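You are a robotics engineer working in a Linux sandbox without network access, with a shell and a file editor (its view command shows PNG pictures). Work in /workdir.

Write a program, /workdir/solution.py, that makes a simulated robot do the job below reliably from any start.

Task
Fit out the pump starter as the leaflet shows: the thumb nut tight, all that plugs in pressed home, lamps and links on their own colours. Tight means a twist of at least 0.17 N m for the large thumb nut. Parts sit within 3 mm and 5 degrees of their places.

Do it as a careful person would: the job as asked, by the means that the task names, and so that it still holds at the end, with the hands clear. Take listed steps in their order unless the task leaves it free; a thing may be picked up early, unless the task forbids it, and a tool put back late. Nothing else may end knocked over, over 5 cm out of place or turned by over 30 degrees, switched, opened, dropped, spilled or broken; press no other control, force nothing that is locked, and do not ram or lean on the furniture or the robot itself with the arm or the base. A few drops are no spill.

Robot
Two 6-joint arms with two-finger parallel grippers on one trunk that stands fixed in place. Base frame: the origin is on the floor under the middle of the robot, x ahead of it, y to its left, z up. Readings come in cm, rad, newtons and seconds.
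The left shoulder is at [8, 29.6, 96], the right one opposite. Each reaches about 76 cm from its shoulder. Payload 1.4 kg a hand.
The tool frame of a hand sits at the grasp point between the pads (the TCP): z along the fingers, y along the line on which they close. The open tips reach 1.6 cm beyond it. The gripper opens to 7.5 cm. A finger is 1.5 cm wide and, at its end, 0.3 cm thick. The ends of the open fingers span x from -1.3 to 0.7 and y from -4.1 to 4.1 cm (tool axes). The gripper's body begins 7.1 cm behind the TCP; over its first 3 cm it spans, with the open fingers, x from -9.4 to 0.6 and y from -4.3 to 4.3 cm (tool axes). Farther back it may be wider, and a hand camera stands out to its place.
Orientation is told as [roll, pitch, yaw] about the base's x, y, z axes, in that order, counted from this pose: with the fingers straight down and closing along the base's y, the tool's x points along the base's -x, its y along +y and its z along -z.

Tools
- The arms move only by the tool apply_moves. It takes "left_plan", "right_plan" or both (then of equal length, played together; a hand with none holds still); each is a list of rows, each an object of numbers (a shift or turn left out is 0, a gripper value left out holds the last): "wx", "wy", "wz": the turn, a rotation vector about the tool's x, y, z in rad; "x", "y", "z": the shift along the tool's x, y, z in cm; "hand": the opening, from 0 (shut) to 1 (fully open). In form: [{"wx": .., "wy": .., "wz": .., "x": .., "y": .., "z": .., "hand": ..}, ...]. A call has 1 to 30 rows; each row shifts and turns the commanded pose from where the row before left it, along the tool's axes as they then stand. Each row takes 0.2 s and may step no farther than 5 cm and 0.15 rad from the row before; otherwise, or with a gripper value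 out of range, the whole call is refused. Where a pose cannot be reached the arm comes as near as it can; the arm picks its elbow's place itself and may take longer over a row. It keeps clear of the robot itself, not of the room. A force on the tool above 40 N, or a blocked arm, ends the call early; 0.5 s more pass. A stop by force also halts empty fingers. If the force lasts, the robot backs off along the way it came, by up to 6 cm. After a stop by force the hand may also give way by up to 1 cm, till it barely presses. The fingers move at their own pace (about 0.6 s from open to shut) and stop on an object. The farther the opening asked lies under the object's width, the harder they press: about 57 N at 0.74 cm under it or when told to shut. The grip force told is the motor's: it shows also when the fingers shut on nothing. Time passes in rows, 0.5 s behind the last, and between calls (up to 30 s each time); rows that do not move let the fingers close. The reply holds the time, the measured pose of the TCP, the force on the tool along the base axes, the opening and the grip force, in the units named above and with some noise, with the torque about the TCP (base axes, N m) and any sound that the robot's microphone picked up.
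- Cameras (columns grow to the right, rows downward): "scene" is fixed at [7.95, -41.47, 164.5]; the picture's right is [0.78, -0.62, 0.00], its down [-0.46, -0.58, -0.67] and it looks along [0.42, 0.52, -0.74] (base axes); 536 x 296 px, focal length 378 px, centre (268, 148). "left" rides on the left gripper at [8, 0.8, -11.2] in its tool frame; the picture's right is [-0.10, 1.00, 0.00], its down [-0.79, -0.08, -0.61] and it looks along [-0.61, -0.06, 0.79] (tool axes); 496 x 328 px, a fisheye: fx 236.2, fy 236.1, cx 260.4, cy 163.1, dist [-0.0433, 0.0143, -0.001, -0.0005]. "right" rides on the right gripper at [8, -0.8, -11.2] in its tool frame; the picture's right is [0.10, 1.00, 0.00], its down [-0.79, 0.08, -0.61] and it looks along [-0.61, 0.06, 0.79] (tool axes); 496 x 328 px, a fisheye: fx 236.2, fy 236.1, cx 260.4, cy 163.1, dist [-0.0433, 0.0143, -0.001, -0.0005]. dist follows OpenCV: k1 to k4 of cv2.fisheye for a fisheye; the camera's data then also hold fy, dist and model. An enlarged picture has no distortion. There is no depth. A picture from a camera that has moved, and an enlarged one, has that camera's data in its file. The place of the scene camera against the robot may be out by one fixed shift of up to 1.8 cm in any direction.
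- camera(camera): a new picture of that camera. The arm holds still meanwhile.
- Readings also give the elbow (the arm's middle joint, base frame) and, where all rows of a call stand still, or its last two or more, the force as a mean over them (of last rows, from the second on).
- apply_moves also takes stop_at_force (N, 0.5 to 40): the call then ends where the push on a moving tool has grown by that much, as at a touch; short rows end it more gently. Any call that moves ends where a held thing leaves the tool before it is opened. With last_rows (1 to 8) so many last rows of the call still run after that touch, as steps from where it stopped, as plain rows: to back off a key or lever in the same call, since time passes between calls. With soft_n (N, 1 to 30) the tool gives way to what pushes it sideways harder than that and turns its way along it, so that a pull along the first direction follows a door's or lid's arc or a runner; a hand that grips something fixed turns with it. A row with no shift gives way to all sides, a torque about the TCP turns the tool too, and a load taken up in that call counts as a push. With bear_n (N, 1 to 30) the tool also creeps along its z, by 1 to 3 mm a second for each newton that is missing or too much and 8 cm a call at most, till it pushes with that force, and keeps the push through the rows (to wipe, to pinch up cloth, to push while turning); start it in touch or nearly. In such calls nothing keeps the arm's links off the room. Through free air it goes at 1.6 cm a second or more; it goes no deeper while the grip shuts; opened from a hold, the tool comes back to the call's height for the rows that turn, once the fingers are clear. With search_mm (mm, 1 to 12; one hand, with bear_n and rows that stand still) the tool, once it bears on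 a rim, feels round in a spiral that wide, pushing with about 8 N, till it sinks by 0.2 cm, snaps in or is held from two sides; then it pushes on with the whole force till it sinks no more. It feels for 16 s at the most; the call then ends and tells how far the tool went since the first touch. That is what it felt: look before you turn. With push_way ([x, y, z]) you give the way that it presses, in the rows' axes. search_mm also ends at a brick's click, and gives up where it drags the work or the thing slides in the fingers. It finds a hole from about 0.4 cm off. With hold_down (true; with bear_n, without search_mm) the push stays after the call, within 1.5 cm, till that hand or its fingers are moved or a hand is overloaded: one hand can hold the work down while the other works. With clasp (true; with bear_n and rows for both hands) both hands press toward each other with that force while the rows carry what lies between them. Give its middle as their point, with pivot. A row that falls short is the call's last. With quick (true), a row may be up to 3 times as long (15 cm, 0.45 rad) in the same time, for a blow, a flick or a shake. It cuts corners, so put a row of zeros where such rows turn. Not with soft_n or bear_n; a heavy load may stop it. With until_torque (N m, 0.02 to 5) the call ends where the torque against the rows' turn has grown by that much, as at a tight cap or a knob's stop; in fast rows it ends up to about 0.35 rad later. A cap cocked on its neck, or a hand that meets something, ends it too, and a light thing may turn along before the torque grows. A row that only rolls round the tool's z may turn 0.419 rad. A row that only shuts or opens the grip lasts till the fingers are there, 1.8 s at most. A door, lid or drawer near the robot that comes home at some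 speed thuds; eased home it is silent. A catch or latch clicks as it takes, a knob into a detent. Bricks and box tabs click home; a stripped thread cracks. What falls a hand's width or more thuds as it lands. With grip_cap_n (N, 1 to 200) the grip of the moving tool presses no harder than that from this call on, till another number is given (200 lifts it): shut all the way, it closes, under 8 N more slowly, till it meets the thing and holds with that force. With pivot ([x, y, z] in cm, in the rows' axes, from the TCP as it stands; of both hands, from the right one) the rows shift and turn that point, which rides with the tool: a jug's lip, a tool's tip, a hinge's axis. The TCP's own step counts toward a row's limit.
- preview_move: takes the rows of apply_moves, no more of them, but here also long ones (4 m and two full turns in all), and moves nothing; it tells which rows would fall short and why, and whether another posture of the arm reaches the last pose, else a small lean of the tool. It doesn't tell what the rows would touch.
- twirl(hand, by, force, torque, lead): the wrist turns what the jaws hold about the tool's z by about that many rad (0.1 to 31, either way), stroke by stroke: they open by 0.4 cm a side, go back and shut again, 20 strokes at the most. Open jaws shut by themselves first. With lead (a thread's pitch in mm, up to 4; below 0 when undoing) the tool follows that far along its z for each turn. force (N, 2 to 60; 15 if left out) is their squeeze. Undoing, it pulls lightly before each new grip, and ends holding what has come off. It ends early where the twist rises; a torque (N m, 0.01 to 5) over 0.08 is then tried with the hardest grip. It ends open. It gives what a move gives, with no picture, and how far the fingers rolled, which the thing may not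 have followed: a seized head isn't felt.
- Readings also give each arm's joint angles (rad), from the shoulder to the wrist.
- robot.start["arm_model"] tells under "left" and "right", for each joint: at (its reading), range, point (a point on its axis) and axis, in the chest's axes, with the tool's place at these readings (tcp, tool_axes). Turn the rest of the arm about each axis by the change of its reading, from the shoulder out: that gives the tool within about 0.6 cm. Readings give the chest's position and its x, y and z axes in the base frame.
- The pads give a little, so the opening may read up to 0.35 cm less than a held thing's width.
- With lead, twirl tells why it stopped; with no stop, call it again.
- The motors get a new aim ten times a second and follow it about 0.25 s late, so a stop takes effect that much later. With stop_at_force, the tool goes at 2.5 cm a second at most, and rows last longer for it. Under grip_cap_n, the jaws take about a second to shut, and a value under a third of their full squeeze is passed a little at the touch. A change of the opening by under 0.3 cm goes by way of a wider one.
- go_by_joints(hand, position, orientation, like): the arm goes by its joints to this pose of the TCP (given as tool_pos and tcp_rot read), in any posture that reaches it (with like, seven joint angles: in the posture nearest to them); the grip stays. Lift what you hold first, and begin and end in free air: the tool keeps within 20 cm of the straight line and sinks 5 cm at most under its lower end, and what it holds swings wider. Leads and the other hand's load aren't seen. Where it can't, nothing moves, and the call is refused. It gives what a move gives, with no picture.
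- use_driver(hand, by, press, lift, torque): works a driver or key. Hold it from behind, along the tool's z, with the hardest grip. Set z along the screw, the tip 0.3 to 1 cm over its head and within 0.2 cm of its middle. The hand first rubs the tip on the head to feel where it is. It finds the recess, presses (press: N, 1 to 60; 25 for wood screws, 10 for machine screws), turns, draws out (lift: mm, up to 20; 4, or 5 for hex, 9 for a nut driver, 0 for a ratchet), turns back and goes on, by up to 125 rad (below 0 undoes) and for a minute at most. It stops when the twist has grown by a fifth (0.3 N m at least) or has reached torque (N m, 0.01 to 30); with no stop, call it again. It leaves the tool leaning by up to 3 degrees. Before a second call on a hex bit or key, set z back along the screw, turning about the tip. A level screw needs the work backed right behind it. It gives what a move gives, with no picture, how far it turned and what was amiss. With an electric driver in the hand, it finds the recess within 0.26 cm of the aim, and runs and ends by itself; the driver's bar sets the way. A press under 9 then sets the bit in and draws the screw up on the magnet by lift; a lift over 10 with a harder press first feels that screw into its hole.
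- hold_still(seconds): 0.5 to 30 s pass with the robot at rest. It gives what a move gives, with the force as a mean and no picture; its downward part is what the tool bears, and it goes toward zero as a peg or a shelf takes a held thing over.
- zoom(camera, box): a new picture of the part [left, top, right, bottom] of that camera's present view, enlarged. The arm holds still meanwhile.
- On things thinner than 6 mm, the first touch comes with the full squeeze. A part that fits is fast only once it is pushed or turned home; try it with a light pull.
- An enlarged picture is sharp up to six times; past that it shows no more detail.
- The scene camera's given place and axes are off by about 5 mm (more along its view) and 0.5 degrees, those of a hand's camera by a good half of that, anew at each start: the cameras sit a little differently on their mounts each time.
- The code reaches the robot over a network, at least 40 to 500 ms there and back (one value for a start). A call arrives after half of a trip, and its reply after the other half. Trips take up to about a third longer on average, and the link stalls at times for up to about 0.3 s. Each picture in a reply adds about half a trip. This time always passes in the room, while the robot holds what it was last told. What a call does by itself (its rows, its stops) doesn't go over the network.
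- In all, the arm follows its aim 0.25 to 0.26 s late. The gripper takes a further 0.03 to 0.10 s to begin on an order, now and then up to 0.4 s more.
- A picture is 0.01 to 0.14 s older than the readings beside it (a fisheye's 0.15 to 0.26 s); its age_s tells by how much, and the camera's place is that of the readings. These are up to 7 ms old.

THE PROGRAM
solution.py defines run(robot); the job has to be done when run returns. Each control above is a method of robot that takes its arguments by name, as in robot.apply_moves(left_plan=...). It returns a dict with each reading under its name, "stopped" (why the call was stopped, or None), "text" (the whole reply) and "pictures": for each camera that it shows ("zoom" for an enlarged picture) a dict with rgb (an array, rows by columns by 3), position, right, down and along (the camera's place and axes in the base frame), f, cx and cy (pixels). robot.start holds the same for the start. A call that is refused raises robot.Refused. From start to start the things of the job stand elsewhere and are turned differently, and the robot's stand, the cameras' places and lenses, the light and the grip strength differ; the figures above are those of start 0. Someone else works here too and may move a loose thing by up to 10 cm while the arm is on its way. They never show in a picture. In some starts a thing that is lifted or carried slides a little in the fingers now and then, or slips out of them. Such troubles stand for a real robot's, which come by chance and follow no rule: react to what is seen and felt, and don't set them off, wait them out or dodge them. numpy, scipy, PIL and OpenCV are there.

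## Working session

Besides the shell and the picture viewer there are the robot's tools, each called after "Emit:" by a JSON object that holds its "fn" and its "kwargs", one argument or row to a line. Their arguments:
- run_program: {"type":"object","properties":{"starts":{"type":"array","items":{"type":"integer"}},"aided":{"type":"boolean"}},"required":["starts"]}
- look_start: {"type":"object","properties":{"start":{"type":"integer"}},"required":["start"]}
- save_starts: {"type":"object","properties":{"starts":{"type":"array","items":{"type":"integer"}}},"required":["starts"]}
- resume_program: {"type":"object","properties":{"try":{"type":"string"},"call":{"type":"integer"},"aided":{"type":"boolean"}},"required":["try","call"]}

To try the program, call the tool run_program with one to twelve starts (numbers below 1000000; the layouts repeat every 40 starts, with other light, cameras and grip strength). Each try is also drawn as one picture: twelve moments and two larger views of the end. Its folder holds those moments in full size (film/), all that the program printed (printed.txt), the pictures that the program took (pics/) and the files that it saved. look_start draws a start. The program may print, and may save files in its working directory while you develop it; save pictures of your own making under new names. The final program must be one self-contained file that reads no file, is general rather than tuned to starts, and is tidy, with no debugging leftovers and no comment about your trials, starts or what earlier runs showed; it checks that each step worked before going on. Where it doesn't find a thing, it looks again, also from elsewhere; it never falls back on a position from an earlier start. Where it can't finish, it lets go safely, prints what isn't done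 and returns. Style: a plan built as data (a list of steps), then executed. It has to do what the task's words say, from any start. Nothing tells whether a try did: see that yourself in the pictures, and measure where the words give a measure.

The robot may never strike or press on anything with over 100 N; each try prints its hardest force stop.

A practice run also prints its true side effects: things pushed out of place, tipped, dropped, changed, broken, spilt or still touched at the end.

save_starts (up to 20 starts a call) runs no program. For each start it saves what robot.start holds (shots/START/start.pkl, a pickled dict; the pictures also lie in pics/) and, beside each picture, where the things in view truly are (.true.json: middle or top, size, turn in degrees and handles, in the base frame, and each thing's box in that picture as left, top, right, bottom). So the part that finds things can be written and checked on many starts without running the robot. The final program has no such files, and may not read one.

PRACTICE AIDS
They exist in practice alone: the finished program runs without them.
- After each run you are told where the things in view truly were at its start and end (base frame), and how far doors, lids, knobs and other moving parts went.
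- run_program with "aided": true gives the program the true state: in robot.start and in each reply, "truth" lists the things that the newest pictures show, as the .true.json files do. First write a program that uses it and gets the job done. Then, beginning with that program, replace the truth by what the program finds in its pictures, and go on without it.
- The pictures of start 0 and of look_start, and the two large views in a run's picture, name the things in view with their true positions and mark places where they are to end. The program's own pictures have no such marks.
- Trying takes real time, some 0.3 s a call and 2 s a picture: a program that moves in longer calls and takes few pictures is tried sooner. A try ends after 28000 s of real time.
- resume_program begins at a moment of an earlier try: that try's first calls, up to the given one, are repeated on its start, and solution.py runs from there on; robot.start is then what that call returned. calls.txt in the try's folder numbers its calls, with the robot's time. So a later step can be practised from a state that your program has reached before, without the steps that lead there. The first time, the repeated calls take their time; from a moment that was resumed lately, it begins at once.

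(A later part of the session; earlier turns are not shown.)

```bash
cd /workdir; ls; wc -l src/*; cat src/c_kit.py
```

```text
L
V.py
board_poses.pkl
build.py
bundle.pkl
bundle.py
colfit.py
devlib.py
devpre.py
dims.json
dv.py
e1.py
e2.py
e3.py
e4.py
e5.py
ed.py
err.pkl
fingfit.py
kin.py
models.py
mont.py
o1.txt
o2.txt
old
p0.txt
p1.txt
pics
plot.py
replay.py
resnap.py
rl.py
runs
shots
solution.py
src
src_020
src_022
src_023
start0
t1.py
t10.py
t11.py
t12.py
t13.py
t14.py
t15.py
t16.py
t17.py
t18.py
t19.py
t2.py
t3.py
t4.py
t5.py
t6.py
t7.py
t8.py
t9.py
t_arm.py
t_block.py
t_err.py
t_find.py
t_log.py
t_mem.py
t_off.py
t_plan.py
t_plan2.py
t_plan3.py
t_plan4.py
t_plan5.py
t_stiff.py
t_stiff2.py
t_strap.py
t_tab.py
v
x0.py
x1.py
x2.py
x3.py
   134 src/a_geom.py
    35 src/a_mat.py
   110 src/b_solid.py
   185 src/c_kit.py
   336 src/d_vision.py
   139 src/e_arm.py
   173 src/f_hand.py
   255 src/g_bench.py
   304 src/h_plan.py
   552 src/i_job.py
    36 src/j_run.py
  2259 total
# ---------------------------------------------------------------- the kit and the gripper

PIN_LENGTH = 0.9
SOCKET_TOP = 2.46
TRAY_TOP = 1.4
PLATE_TOP = 1.19
CAP_HEIGHT = 6.6
STRAP_THICKNESS = 0.6
STUD = (4.6, 4.6)
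STUD_TOP = 9.3
ROUND = 36

Pinch = namedtuple("Pinch", "centre axis width depths cost", defaults=[0.0])
Spin = namedtuple("Spin", "angle wider cost", defaults=[0.0, 0.0])


class Thing:
    """A rigid thing; `local` is its pose on its holder, or in the room if it stands on the table."""
    folds, astray, is_base = 1, False, True

    def __init__(self, name, body, holder=None, local=None):
        self.name, self.body, self.holder, self.local = name, body, holder, local

    @property
    def is_round(self):
        return self.folds == ROUND

    @property
    def pose(self):
        if self.holder is None:
            return self.local
        outer = self.holder.pose
        return None if outer is None else outer @ self.local


class Part(Thing):
    """A thing to fit: `seat` is its place on the board, and it begins to engage `travel` above that.

    It looks the same in `folds` turns about its own axis.
    """
    is_base = False

    def __init__(self, name, body, seat, travel, pinches, folds, holder=None, local=None):
        super().__init__(name, body, holder, local)
        self.seat, self.travel, self.pinches, self.folds = seat, travel, pinches, folds
        self.set_down = self.take_up = spins(folds if self.is_round else 1)
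        self.doubt = self.held_width = self.origin = self.last_rest = None
        self.is_plug = seat[2, 3] == SOCKET_TOP
        self.snapped = self.home = False


def spins(count):
    return [Spin(2 * math.pi * k / count) for k in range(count)]


def is_long(thing):
    return radius_of(thing.body) > 4


def pins(places, radius):
    return [drum(x, y, radius, -PIN_LENGTH, 0.1, BRASS, 0.1) for x, y in places]


def make_capacitor(name, y, radius, colour):
    can = with_glossy_top(drum(0, 0, radius, 0, CAP_HEIGHT, colour, 0.14))
    body = Body([can, drum(0, 0, 0.34, 6.4, 7.3, SHINY, 0.1)], [circle_mark(0, 0, CAP_HEIGHT - 0.02, radius - 0.07)])
    pinches = [Pinch((0, 0, z), LEFT, 2 * radius, (1.1,), cost) for z, cost in ((5.0, 0.0), (5.6, 0.4))]
    return Part(name, body, upright(STUD[0], y, PLATE_TOP), 1.8, pinches, ROUND)


def make_rest():
    """The strap's rest is a base that can also be carried, by the ends of its two ribs."""
    body = Body([block(0, 0, 4.83, 9.97, 0, 0.68, WOOD, 0.02, 0.17),
                 *(block(0, y, 4.58, 0.82, 0.58, 1.7, WOOD, 0.08) for y in (-1.7, 1.7))])
    pinches = [Pinch((x, 0, z), LEFT, 4.22, (0.1, 0.25)) for x in (-1.95, -1.8, 1.8, 1.95) for z in (1.3, 1.45)]
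    rest = Part("strap rest", body, np.eye(4), 0.0, pinches, 1)
    rest.is_base = True
    return rest


def make_strap(rest):
    rim = block(0, 0, 2.13, 8.73, 0, 1, WHITE, 0.0, 0.6).points[:20, :2]
    face = [Mark(at_height(rim, STRAP_THICKNESS - 0.02), UP, WHITE)]
    face += [circle_mark(0, y, STRAP_THICKNESS, radius) for y, radius in ((-3.2, 0.55), (0, 0.43), (3.2, 0.55))]
    body = Body([block(0, 0, 2.2, 8.8, 0, STRAP_THICKNESS, SHINY, 0.065, 0.64)], face)
    body = joined(body, moved(Body([], face), pose(FINGERS_DOWN, STRAP_THICKNESS * UP)))
    # Leaned pads meet two opposite edges of the strap, and the upper pad has the lesser overlap.
    pinches = [Pinch((0, y, 0.3), turn([0, lean, 0]) @ AHEAD, 2.2 * math.cos(lean) + 0.6 * abs(math.sin(lean)),
                     [overlap + 1.1 * abs(math.sin(lean)) - 0.3 * math.cos(lean)], (lean / (25 * DEG)) ** 2 + risk)
               for lean in np.array([-25, -20, -15, -8, 0, 8, 15, 20, 25]) * DEG
               for overlap, risk in ((0.36, 1.6), (0.54, 0.2), (0.75, 0.0)) for y in (-0.45, 0.45)]
    pinches.append(Pinch((0, 0, STRAP_THICKNESS), AHEAD, 2.2, (0.06, 0.13, 0.2), 0.5))
    seat = upright(*STUD, PLATE_TOP + CAP_HEIGHT)
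    strap = Part("strap", body, seat, STUD_TOP - seat[2, 3], pinches, 2, rest, upright(0, 0, 1.7))
    # Met askew, the loose strap turns into line with the pads as they close.
    strap.take_up = [Spin(skew, 2.2 / math.cos(skew) - 2.2 + 1.5 * abs(math.tan(skew)), (skew / (30 * DEG)) ** 2)
                     for skew in np.arange(-60, 61, 10) * DEG]
    return strap


def make_nut():
    body = Body([with_glossy_top(drum(0, 0, 1.18, 0.39, 1.4, BRASS, 0.08)), drum(0, 0, 0.87, 0, 0.44, BRASS, 0.02)],
                [circle_mark(0, 0, 1.4, 0.36), circle_mark(0, 0, 1.39, 1.14)])
    seat = upright(*STUD, PLATE_TOP + CAP_HEIGHT + STRAP_THICKNESS)
    return Part("thumb nut", body, seat, STUD_TOP - seat[2, 3],
                [Pinch((0, 0, 1.05), LEFT, 2.38, (0.3, 0.45))], ROUND)


def make_fuse(name, y, tray, slot):
    body = Body([block(0, 0, 5.0, 2.2, 0, 1.215, WHITE, 0.21), block(0, 0, 3.81, 1.61, 1.1, 3.01, WHITE, 0.31),
                 *pins([(-1.6, 0), (1.6, 0)], 0.23)])
    pinches = [Pinch((0, 0, 2.2), LEFT, 1.61, (0.4, 0.6, 0.8)), Pinch((0, 0, 2.2), AHEAD, 3.81, (0.4, 0.6), 1.0)]
    return Part(name, body, upright(3.79, y, SOCKET_TOP), PIN_LENGTH, pinches, 2,
                tray, upright(3.61, slot, TRAY_TOP))


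def make_relay(name, y, tray, slot):
    label = Mark(np.array([[-1.08, -1.11, 1.18], [-1.08, 1.11, 1.18], [-1.08, 1.11, 2.81], [-1.08, -1.11, 2.81]]),
                 -AHEAD, WHITE)
    body = Body([block(0, 0, 2.2, 2.8, 0, 0.7, BLACK, 0.08), block(0, 0, 2.16, 2.73, 0.45, 3.52, ORANGE, 0.25),
                 *pins([(x, y) for x in (-0.55, 0.55) for y in (-0.8, 0.8)], 0.14)], [label])
    pinches = [Pinch((0, 0, 2.3), axis, width, (0.9,)) for axis, width in ((LEFT, 2.73), (AHEAD, 2.16))]
    return Part(name, body, upright(-1.6, y, SOCKET_TOP), PIN_LENGTH, pinches, 1,
                tray, upright(-4.2, slot, TRAY_TOP))


def make_lamp(name, colour, y, tray, slot):
    dome = lathe(0, 0, [(0.77, 0.8), (0.77, 2.0), (0.665, 2.43), (0.43, 2.575)], colour)
    body = Body([drum(0, 0, 0.9, 0, 0.8, SHINY, 0.05), dome, *pins([(0, 0)], 0.4)])
    return Part(name, body, upright(-2.19, y, SOCKET_TOP), PIN_LENGTH,
                [Pinch((0, 0, 1.65), LEFT, 1.54, (0.35, 0.5, 0.65))], ROUND, tray, upright(3.0, slot, TRAY_TOP))


def make_link(name, colour, y, tray, slot):
    body = Body([block(0, 0, 1.18, 3.0, 0, 1.2, colour, 0.14), block(0, 0, 1.14, 2.17, 1.1, 2.41, colour, 0.18),
                 *pins([(0, -0.95), (0, 0.95)], 0.2)])
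    pinches = [Pinch((0, 0, 1.6), AHEAD, 1.16, (0.6, 0.8)), Pinch((0, 0, 0.85), LEFT, 3.0, (0.15, 0.3, 0.45), 0.3)]
    return Part(name, body, upright(-5.9, y, SOCKET_TOP), PIN_LENGTH, pinches, 2,
                tray, upright(-3.0, slot, TRAY_TOP))


def make_kit():
    """The board, the trays and the parts, by name."""
    fuse_block = Thing("fuse block", Body([block(0, 0, 15.0, 11.2, 0, TRAY_TOP, WOOD, 0.11, 0.27)]))
    lamp_block = Thing("lamp block", Body([block(0, 0, 10.4, 14.0, 0, TRAY_TOP, WOOD, 0.11, 0.27)]))
    rest = make_rest()
    fuses = [make_fuse("first fuse carrier", -4.2, fuse_block, -2.8),
             make_fuse("second fuse carrier", -8.6, fuse_block, 2.8)]
    relays = [make_relay("first relay", 3.2, fuse_block, -2.8), make_relay("second relay", 8.4, fuse_block, 2.8)]
    lamps = [make_lamp("green lamp", GREEN, -9.39, lamp_block, 4.4),
             make_lamp("yellow lamp", YELLOW, -5.49, lamp_block, -4.4),
             make_lamp("red lamp", RED, -1.59, lamp_block, 0.0)]
    links = [make_link("blue link", BLUE, -4.19, lamp_block, 0.0),
             make_link("yellow link", YELLOW, 1.01, lamp_block, 4.6),
             make_link("red link", RED, 6.2, lamp_block, -4.6)]
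    solids = [block(0, 0, 15.6, 23.58, 0.61, PLATE_TOP, PLATE, 0.14, 0.7),
              drum(STUD[0], 7.8, 2.27, 1.16, 3.0, BLACK, 0.12), drum(STUD[0], 1.4, 2.025, 1.16, 3.0, BLACK, 0.12),
              drum(*STUD, 0.29, PLATE_TOP, STUD_TOP, SHINY, 0.1)]
    solids += [block(*p.seat[:2, 3], 5.73, 2.58, 1.16, SOCKET_TOP, WHITE, 0.125) for p in fuses]
    solids += [block(*p.seat[:2, 3], 2.55, 3.15, 1.16, SOCKET_TOP, BLACK, 0.125) for p in relays]
    solids += [drum(*p.seat[:2, 3], 1.23, 1.16, SOCKET_TOP, p.body.solids[1].colour, 0.125) for p in lamps]
    solids += [block(*p.seat[:2, 3], 1.67, 3.56, 1.16, SOCKET_TOP, p.body.solids[0].colour, 0.125) for p in links]
    things = [Thing("board", Body(solids)), fuse_block, lamp_block, rest,
              make_capacitor("start capacitor", 7.8, 1.99, BLACK), make_capacitor("run capacitor", 1.4, 1.75, WHITE),
              make_strap(rest), make_nut(), *fuses, *relays, *lamps, *links]
    return {thing.name: thing for thing in things}


FINGER_END = 1.56
FINGER_TIP = [(0.48, 0.05, 1.51), (0.48, 0.25, 1.51), (-0.55, 0.05, 1.51), (-0.55, 0.25, 1.51)]
FINGER_KINK = [(0.51, 0.06, -1.21), (0.51, 0.72, -1.21), (-1.66, 0.04, 0.27), (-1.66, 0.29, 0.27)]
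FINGER_ROOT = [(0.52, 0.35, -4.5), (0.52, 2.09, -4.5), (-5.96, 0.32, -4.5), (-5.96, 1.27, -4.5)]
FINGER_BASE = [(0.52, 0.45, -7.1), (0.52, 2.9, -7.1), (-8.4, 0.45, -7.1), (-8.4, 2.9, -7.1)]
PALM = Body([block(-4.4, 0, 10.0, 9.6, -10.1, -7.1, BLACK), drum(-4.4, 0, 3.6, -21.0, -10.1, BLACK)])
CAMERA_STALK = Body([Solid(np.r_[block(8.4, 0, 2.6, 4.2, -13.2, -10.4, BLACK).points,
                                 block(-1, 0, 2.0, 3.0, -18.5, -16.0, BLACK).points], BLACK)])


def fingers_at(width):
    """Both fingers in the tool frame; their outline is exact near the tips only."""
    pieces = [(FINGER_TIP + FINGER_KINK, True), (FINGER_KINK + FINGER_ROOT, True), (FINGER_ROOT + FINGER_BASE, False)]
    return Body([Solid((np.array(points) + [0, width / 2, 0]) * [1, side, 1], BLACK, 0.05, outlined)
                 for side in (1, -1) for points, outlined in pieces])
```

```bash
cd /workdir; cat src/h_plan.py
```

```text
# ---------------------------------------------------------------- room to move, and ways to hold a part

def skin(body, spacing):
    """Points all over the body's solids, about `spacing` apart."""
    found = []
    for solid in body.solids:
        for corners in solid.points[ConvexHull(solid.points).simplices]:
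            count = math.ceil(norm(corners - np.roll(corners, 1, 0), axis=1).max() / spacing * 2)
            low, high = np.triu_indices(count + 1)
            found.append(np.c_[low, high - low, count - high] / count @ corners)
    points = np.concatenate(found)
    return points[np.unique((points / spacing).round(), axis=0, return_index=True)[1]]


def gripper_probes():
    """Points on the gripper: x, y, z, 1, the share of the opening by which they move, and a margin."""
    fingers, bulk = (np.r_[points_of(body, np.eye(4)), skin(body, spacing)]
                     for body, spacing in ((fingers_at(0), 0.8), (PALM, 1.9)))
    edges = np.linspace(FINGER_TIP, FINGER_KINK, 6)[1:-1].reshape(-1, 3)
    fingers, bulk = np.r_[fingers, edges, edges * [1, -1, 1]], np.r_[bulk, skin(CAMERA_STALK, 1.9)]
    probes = np.r_[np.c_[fingers, np.ones(len(fingers)), np.sign(fingers[:, 1]) / 2, np.clip(-0.1 * fingers[:, 2], 0, 1)],
                   np.c_[bulk, np.tile([1, 0, 0.8], (len(bulk), 1))]]
    probes[:, 5] += 0.12 * np.maximum(-1.7 - probes[:, 0], 0)
    return probes


PROBES = gripper_probes()
LINE_OF_SIGHT = np.linspace([8, 0, -11.2, 1, 0, 0], [2.2, 0, 0.2, 1, 0, 0], 14)


def probe_places(tools, widths, probes=PROBES):
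    frames = np.concatenate([tools[:, :3], tools[:, :3, 1:2] * np.reshape(widths, (-1, 1, 1))], 2)
    return (np.float32(frames).reshape(-1, 5) @ np.float32(probes[:, :5]).T).reshape(len(tools), 3, -1).transpose(0, 2, 1)


class Terrain:
    """The height of whatever stands on the table, grown sideways by several radii, and tool poses to shun."""
    RADII = (0.0, 0.2, 0.4, 0.8, 1.2, 2.0)

    def __init__(self, ground, things, shunned=()):
        self.shunned = shunned
        heights = np.array(ground, np.float32)
        for thing in things:
            for solid in thing.body.solids:
                points = carry(thing.pose, solid.points)
                slim = np.ptp(points[:, :2], axis=0).max() < 0.45 and np.ptp(points[:, 2]) > 2
                flat = (points[:, None, :2] + ring_of(0, 0, solid.bevel + 0.3 * slim, 8)).reshape(-1, 2)
                outline = cv2.convexHull(((flat - GRID_ORIGIN)[:, ::-1] * 16 / CELL).astype(np.int32))
                patch = cv2.fillConvexPoly(np.zeros(GRID_SHAPE, np.uint8), outline, 1, shift=4)
                heights[patch > 0] = np.maximum(heights[patch > 0], points[:, 2].max() + solid.bevel)
        self.layers = np.dstack([cv2.dilate(heights, disc(radius)) for radius in self.RADII])

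    def clearance(self, tools, widths, probes=PROBES):
        """For each tool pose, how far the probes stay from everything; below zero where they cut in."""
        gaps = []
        for first in range(0, len(tools), 500):
            points = probe_places(tools[first:first + 500], np.broadcast_to(widths, len(tools))[first:first + 500], probes)
            above = points[..., 2:] - self.layers[cells_of(points)]
            aside = np.hypot(np.maximum(above[..., 1:], 0), np.float32(self.RADII[1:]) - CELL / 2)
            aside[above[..., 1:] >= above[..., :-1]] = np.inf
            gaps.append((np.minimum(above[..., 0], aside.min(-1)) - probes[:, 5]).min(1))
        return np.concatenate(gaps)


Grasps = namedtuple("Grasps", "tools widths costs")


@functools.cache
def grasps_of(part):
    """All tool poses in the part's frame at which only the pads touch it."""
    found = []
    for pinch in part.pinches:
        for axis in [pinch.axis] if part.is_round else [pinch.axis, -pinch.axis]:
            down = unit(axis * axis[2] - UP)
            for angle in np.arange(-180, 180, 5) * DEG:
                rotation = np.c_[np.cross(axis, down), axis, down] @ turn([0, angle, 0])
                found += [(pose(rotation, pinch.centre - rotation[:, 2] * (FINGER_END - depth)), pinch.width,
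                           pinch.cost + 0.6 * (max(pinch.depths) - depth)) for depth in pinch.depths]
    tools, widths, costs = map(np.array, zip(*found))
    free = np.ones((3, len(tools)), bool)
    for row, sink in zip(free, (0, 0.12, 0.3)):
        for chunk in np.array_split(np.arange(len(tools)), len(tools) // 50):
            points = probe_places(raised(tools[chunk], -sink), widths[chunk] + 0.1 + sink)
            row[chunk] = (np.min([solid.gap(points) for solid in part.body.solids], 0) > 0.3 * PROBES[:, 5] - 0.03).all(1)
    usable = free[0] & free[1]
    return Grasps(tools[usable], widths[usable], (costs + 0.5 * ~free[2])[usable])


def present_grasp(part):
    return Grasps(inv(part.local)[None], np.array([part.holder.width]), np.zeros(1))


@functools.cache
def resting_poses(part, tilt):
    """The ways in which the part lies on a level plane and bears this tilt, its middle above the origin."""
    points = np.concatenate([(solid.points[:, None] + solid.bevel * np.r_[np.eye(3), -np.eye(3)]).reshape(-1, 3)
                             for solid in part.body.solids])
    sizes = [ConvexHull(solid.points).volume for solid in part.body.solids]
    middle = np.average([solid.centre for solid in part.body.solids], 0, sizes)
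    planes, found = ConvexHull(points).equations, []
    for plane in sorted(planes, key=lambda plane: -(plane[:3] @ middle + plane[3])):
        normal, height = plane[:3], -(plane[:3] @ middle + plane[3])
        rotation = Rotation.align_vectors([-UP], [normal])[0].as_matrix()
        same = (abs(normal[2] - other[2]) < 0.3 if part.is_round else normal @ other > 0.9 for other, _ in found)
        if any(same):
            continue
        lying = (points - middle) @ rotation.T
        tipped = turn(ring_of(0, 0, tilt, 12) @ np.eye(2, 3))[:, 2] @ lying.T
        if (-tipped.min(1) > height - 0.01).all():
            found.append((normal, pose(rotation, height * UP - rotation @ middle)))
    return [frame for _, frame in found]


def lying_poses(part, tilt, headings):
    """The resting poses, turned to so many headings where that makes a difference."""
    return [spin @ rest for rest in resting_poses(part, tilt)
            for spin in yaws(1 if part.is_round and abs(rest[2, 2]) > 0.99 else headings)]


def strain(hand, tools, margin=0.0):
    """How awkward each true tool pose is for the arm; inf beyond its reach, less a margin from 0 to 1."""
    reach, spare = hand.arm.slack(hand.errors.reads(tools, 2))
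    cost = 6 * np.exp(-np.maximum(reach, 0) / 1.3) + 2 * np.exp(-8 * np.maximum(spare, 0))
    return np.where((reach > 0.5 * margin) & (spare > 0.06 * margin), cost, np.inf)


def within_reach(hand, tool):
    """The tool pose, drawn back toward the shoulder as far as an easy reach demands."""
    for pull in np.arange(0, 8, 0.5):
        drawn = upright(*(pull * unit(hand.arm.base[:2] - tool[:2, 3]))) @ tool
        if strain(hand, drawn[None], 1)[0] < 1.2:
            return drawn
    return tool


def stance_costs(hand, terrain, tools, openings, lift, margin):
    """The cost of working at each tool pose, with each of its openings, coming down from `lift` above it."""
    tilts = np.arccos(np.clip(-tools[:, 2, 2], -1, 1))
    costs = np.where(tilts < 75 * DEG, (tilts / (60 * DEG)) ** 2, np.inf)
    for height in (0, lift):
        alive = np.isfinite(costs)
        if alive.any():
            costs[alive] += strain(hand, raised(tools[alive], height), margin) / 2
    gaps, least = np.where(np.isfinite(costs), np.inf, -1), 0.15 * margin - 0.1
    for widths in openings:
        alive = gaps > least
        if alive.any():
            gaps[alive] = np.minimum(gaps[alive], terrain.clearance(tools[alive], widths[alive]))
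    costs += np.where(gaps > least, 4 * np.maximum(0.8 - gaps, 0) ** 2, np.inf)
    alive = np.isfinite(costs)
    if alive.any():
        costs[alive] += np.clip(0.3 - 0.5 * terrain.clearance(tools[alive], 0, LINE_OF_SIGHT), 0, 1)
    for shunned in terrain.shunned:
        turned = np.sum((tools[:, :3, :3] - shunned[:3, :3]) ** 2, (1, 2)) / 2
        costs += 3 * np.exp(-turned / (20 * DEG) ** 2) * (norm(tools[:, :3, 3] - shunned[:3, 3], axis=1) < 4)
    return costs


def best_stances(hand, terrain, frame, turns, grasps, lift, margin, wanted=True):
    """For each wanted grasp of a part at this pose: the cost of the best stance, and which spin gives it."""
    angles, wider, costs = np.transpose(turns)
    level_enough = wider[:, None] * np.abs(grasps.tools[:, 2, 1]) < 0.08
    spin, grasp = np.nonzero(level_enough & wanted)
    costs = np.where(level_enough & wanted, costs[:, None], np.inf)
    if len(spin):
        tools = frame @ np.array([upright(0, 0, 0, angle) for angle in angles])[spin] @ grasps.tools[grasp]
        shares = np.linspace(1, 0, 4 if wider.any() else 2)
        openings = [grasps.widths[grasp] + share * (1.0 + wider[spin]) for share in shares]
        costs[spin, grasp] += stance_costs(hand, terrain, tools, openings, lift, margin)
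    return costs.min(0), costs.argmin(0)


Stroke = namedtuple("Stroke", "cost hand grasp places")


def best_stroke(hand, terrain, seat, grasps, margin):
    """The easiest way to turn a round part clockwise in its seat, by a quarter turn if there is room for that."""
    places = seat @ np.array(yaws(36))
    tools = (places[:, None] @ grasps.tools).reshape(-1, 4, 4)
    costs = stance_costs(hand, terrain, tools, [np.tile(grasps.widths + 1.8, 36)], 1.5, margin)
    costs = costs.reshape(36, -1) + grasps.costs
    strokes = []
    for length in (10, 7, 4):
        total = np.mean([np.roll(costs, k, 0) for k in range(length)], 0) + 10 - length
        first, best = np.unravel_index(total.argmin(), total.shape)
        strokes.append(Stroke(total.min(), hand, grasps.tools[best], places[first - np.arange(length)]))
    return min(strokes, key=lambda stroke: stroke.cost)


Move = namedtuple("Move", "cost hand stance swivel width opening")
Stop = namedtuple("Stop", "place lift onward is_goal", defaults=[False])


class Route:
    """Finds the grasps that take a part to one of its goals, if need be by way of places where it is taken anew."""
    EASY, REGRASP, MOST_CHANGES = 4.0, 1.5, 3

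    def __init__(self, part, hands, terrain, goals, stopovers=()):
        self.part, self.hands, self.terrain, self.stopovers = part, list(hands.values()), terrain, stopovers
        self.grasps, self.stops = grasps_of(part), goals
        self.margin, self.changes = 1.0, 0

    def stances(self, frame, turns, lift, wanted):
        """Costs and spins, with a row for each hand and a column for each grasp."""
        wanted = np.broadcast_to(wanted, (len(self.hands), len(self.grasps.costs)))
        found = [best_stances(hand, self.terrain, frame, turns, self.grasps, lift, self.margin, row)
                 for hand, row in zip(self.hands, wanted)]
        return [np.array(field) for field in zip(*found)]

    def onward(self, wanted=True):
        return self.grasps.costs + np.min([self.stances(stop.place, self.part.set_down, stop.lift + 1.5, wanted)[0]
                                           + stop.onward for stop in self.stops], 0)

    def cost_from(self, frame, onward):
        """The least cost of taking the part from this pose, given each hand's and grasp's onward cost."""
        return (self.stances(frame, self.part.take_up, 3.0, np.isfinite(onward))[0] + onward).min()

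    def deepen(self):
        """Allows for one more change of grasp; tells whether it did."""
        if self.changes == self.MOST_CHANGES or not self.stopovers:
            return False
        onward = self.onward()
        costs = [self.cost_from(place, onward) for place in self.stopovers]
        self.stops = [stop for stop in self.stops if stop.is_goal]
        self.stops += [Stop(place, 0.0, cost + self.REGRASP) for place, cost in zip(self.stopovers, costs) if cost < np.inf]
        self.changes += 1
        return True

    def first_move(self):
        """The best way to take the part from where it lies toward the stops known so far."""
        first, turns = self.stances(self.part.pose, self.part.take_up, 3.0, True)
        total = first + self.onward(np.isfinite(first))
        side, best = np.unravel_index(total.argmin(), total.shape)
        spin, width = self.part.take_up[turns[side, best]], self.grasps.widths[best]
        swivel, opening = upright(0, 0, 0, spin.angle), width + 1.0 + spin.wider
        return Move(total.min(), self.hands[side], swivel @ self.grasps.tools[best], swivel, width, opening)

    def taking(self):
        """How to take the part, with room to spare if that can be had."""
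        for self.margin in (1.0, 0.2):
            move, self.changes = self.first_move(), 0
            while not move.cost < (np.inf if self.changes else self.EASY) and self.deepen():
                move = self.first_move()
            if move.cost < np.inf:
                return move
        raise Trouble("no grasp leads to its place")

    def best_stop(self, stops):
        """The best of these stops for the part as it sits in the fingers, and its pose there; None if none will do."""
        part = self.part
        found = [best_stances(part.holder, self.terrain, stop.place, part.set_down, present_grasp(part), stop.lift + 1.5, 0)
                 for stop in stops]
        total = [cost[0] + stop.onward for (cost, _), stop in zip(found, stops)]
        best = int(np.argmin(total))
        LOG("placing", best, total[best], len(total))  # DEV
        if not np.isfinite(total[best]):
            return None
        return stops[best], stops[best].place @ upright(0, 0, 0, part.set_down[found[best][1][0]].angle)

    def placing(self):
        """Where to put the held part: on toward its seat if possible, else back or anywhere safe."""
        found = self.best_stop(self.stops)
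        while not found and self.deepen():
            found = self.best_stop(self.stops)
        found = found or self.best_stop([Stop(self.part.last_rest, 0.0, 0.0)]
                                        + [Stop(place, 0.0, 10.0) for place in self.stopovers])
        if not found:
            raise Trouble("there is no place for it as it sits in the fingers")
        return found


def find_path(hand, terrain, target, probes, keep_level):
    """Tool poses to pass through on the way to the target, clear of everything and within reach."""
    def detour(frame, lift, pull):
        return upright(*(pull * unit(hand.arm.base[:2] - frame[:2, 3])), lift) @ frame

    start, best = hand.pose, (np.inf, None)
    halfway = (start[:3, 3] + target[:3, 3]) / 2 - hand.arm.base
    heading = math.atan2(halfway[1], halfway[0])
    home = upright(*hand.arm.base[:2], 0, heading) @ pose(tool_rotation(0, 25 * DEG), (40, 0, hand.arm.base[2]))
    routes = [[target]]
    for lift, pull in itertools.product((2, 5, 9, 13), (0, 2, 5, 10)):
        highest = max(start[2, 3], target[2, 3])
        for rises in ((lift, lift), (lift - 2 + highest - start[2, 3], lift - 2 + highest - target[2, 3])):
            out, back = detour(start, rises[0], pull), detour(target, rises[1], pull)
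            routes += [[out, back, target]] + [[out, home, back, target]] * (pull in (0, 5) and not keep_level)
    wanted = np.minimum(terrain.clearance(np.array([start, target]), hand.width, probes) - 0.2, 2.0)
    for route in routes:
        tools = np.array([step for pair in zip([start, *route], route) for step in between(*pair, 1.5, 0.12)])
        way = np.cumsum(norm(np.diff(np.r_[start[None], tools][:, :3, 3], axis=0), axis=1))
        cost = 0.02 * way[-1] + 0.005 * len(tools) + 0.1 * len(route)
        if cost < best[0]:
            cost += strain(hand, tools).mean() / 2
        if cost < best[0]:
            room = np.minimum(2.0, np.minimum(wanted[0] + 0.25 * way, wanted[1] + 0.25 * (way[-1] - way)))
            cost += 3 * np.maximum(room - terrain.clearance(tools, hand.width, probes), 0).max()
        if cost < best[0]:
            best = cost, route
    if best[1] is None:
        raise Trouble("the arm has no way there")
    LOG("path", hand.side, len(best[1]), round(best[0], 2))  # DEV
    return best[1]
```

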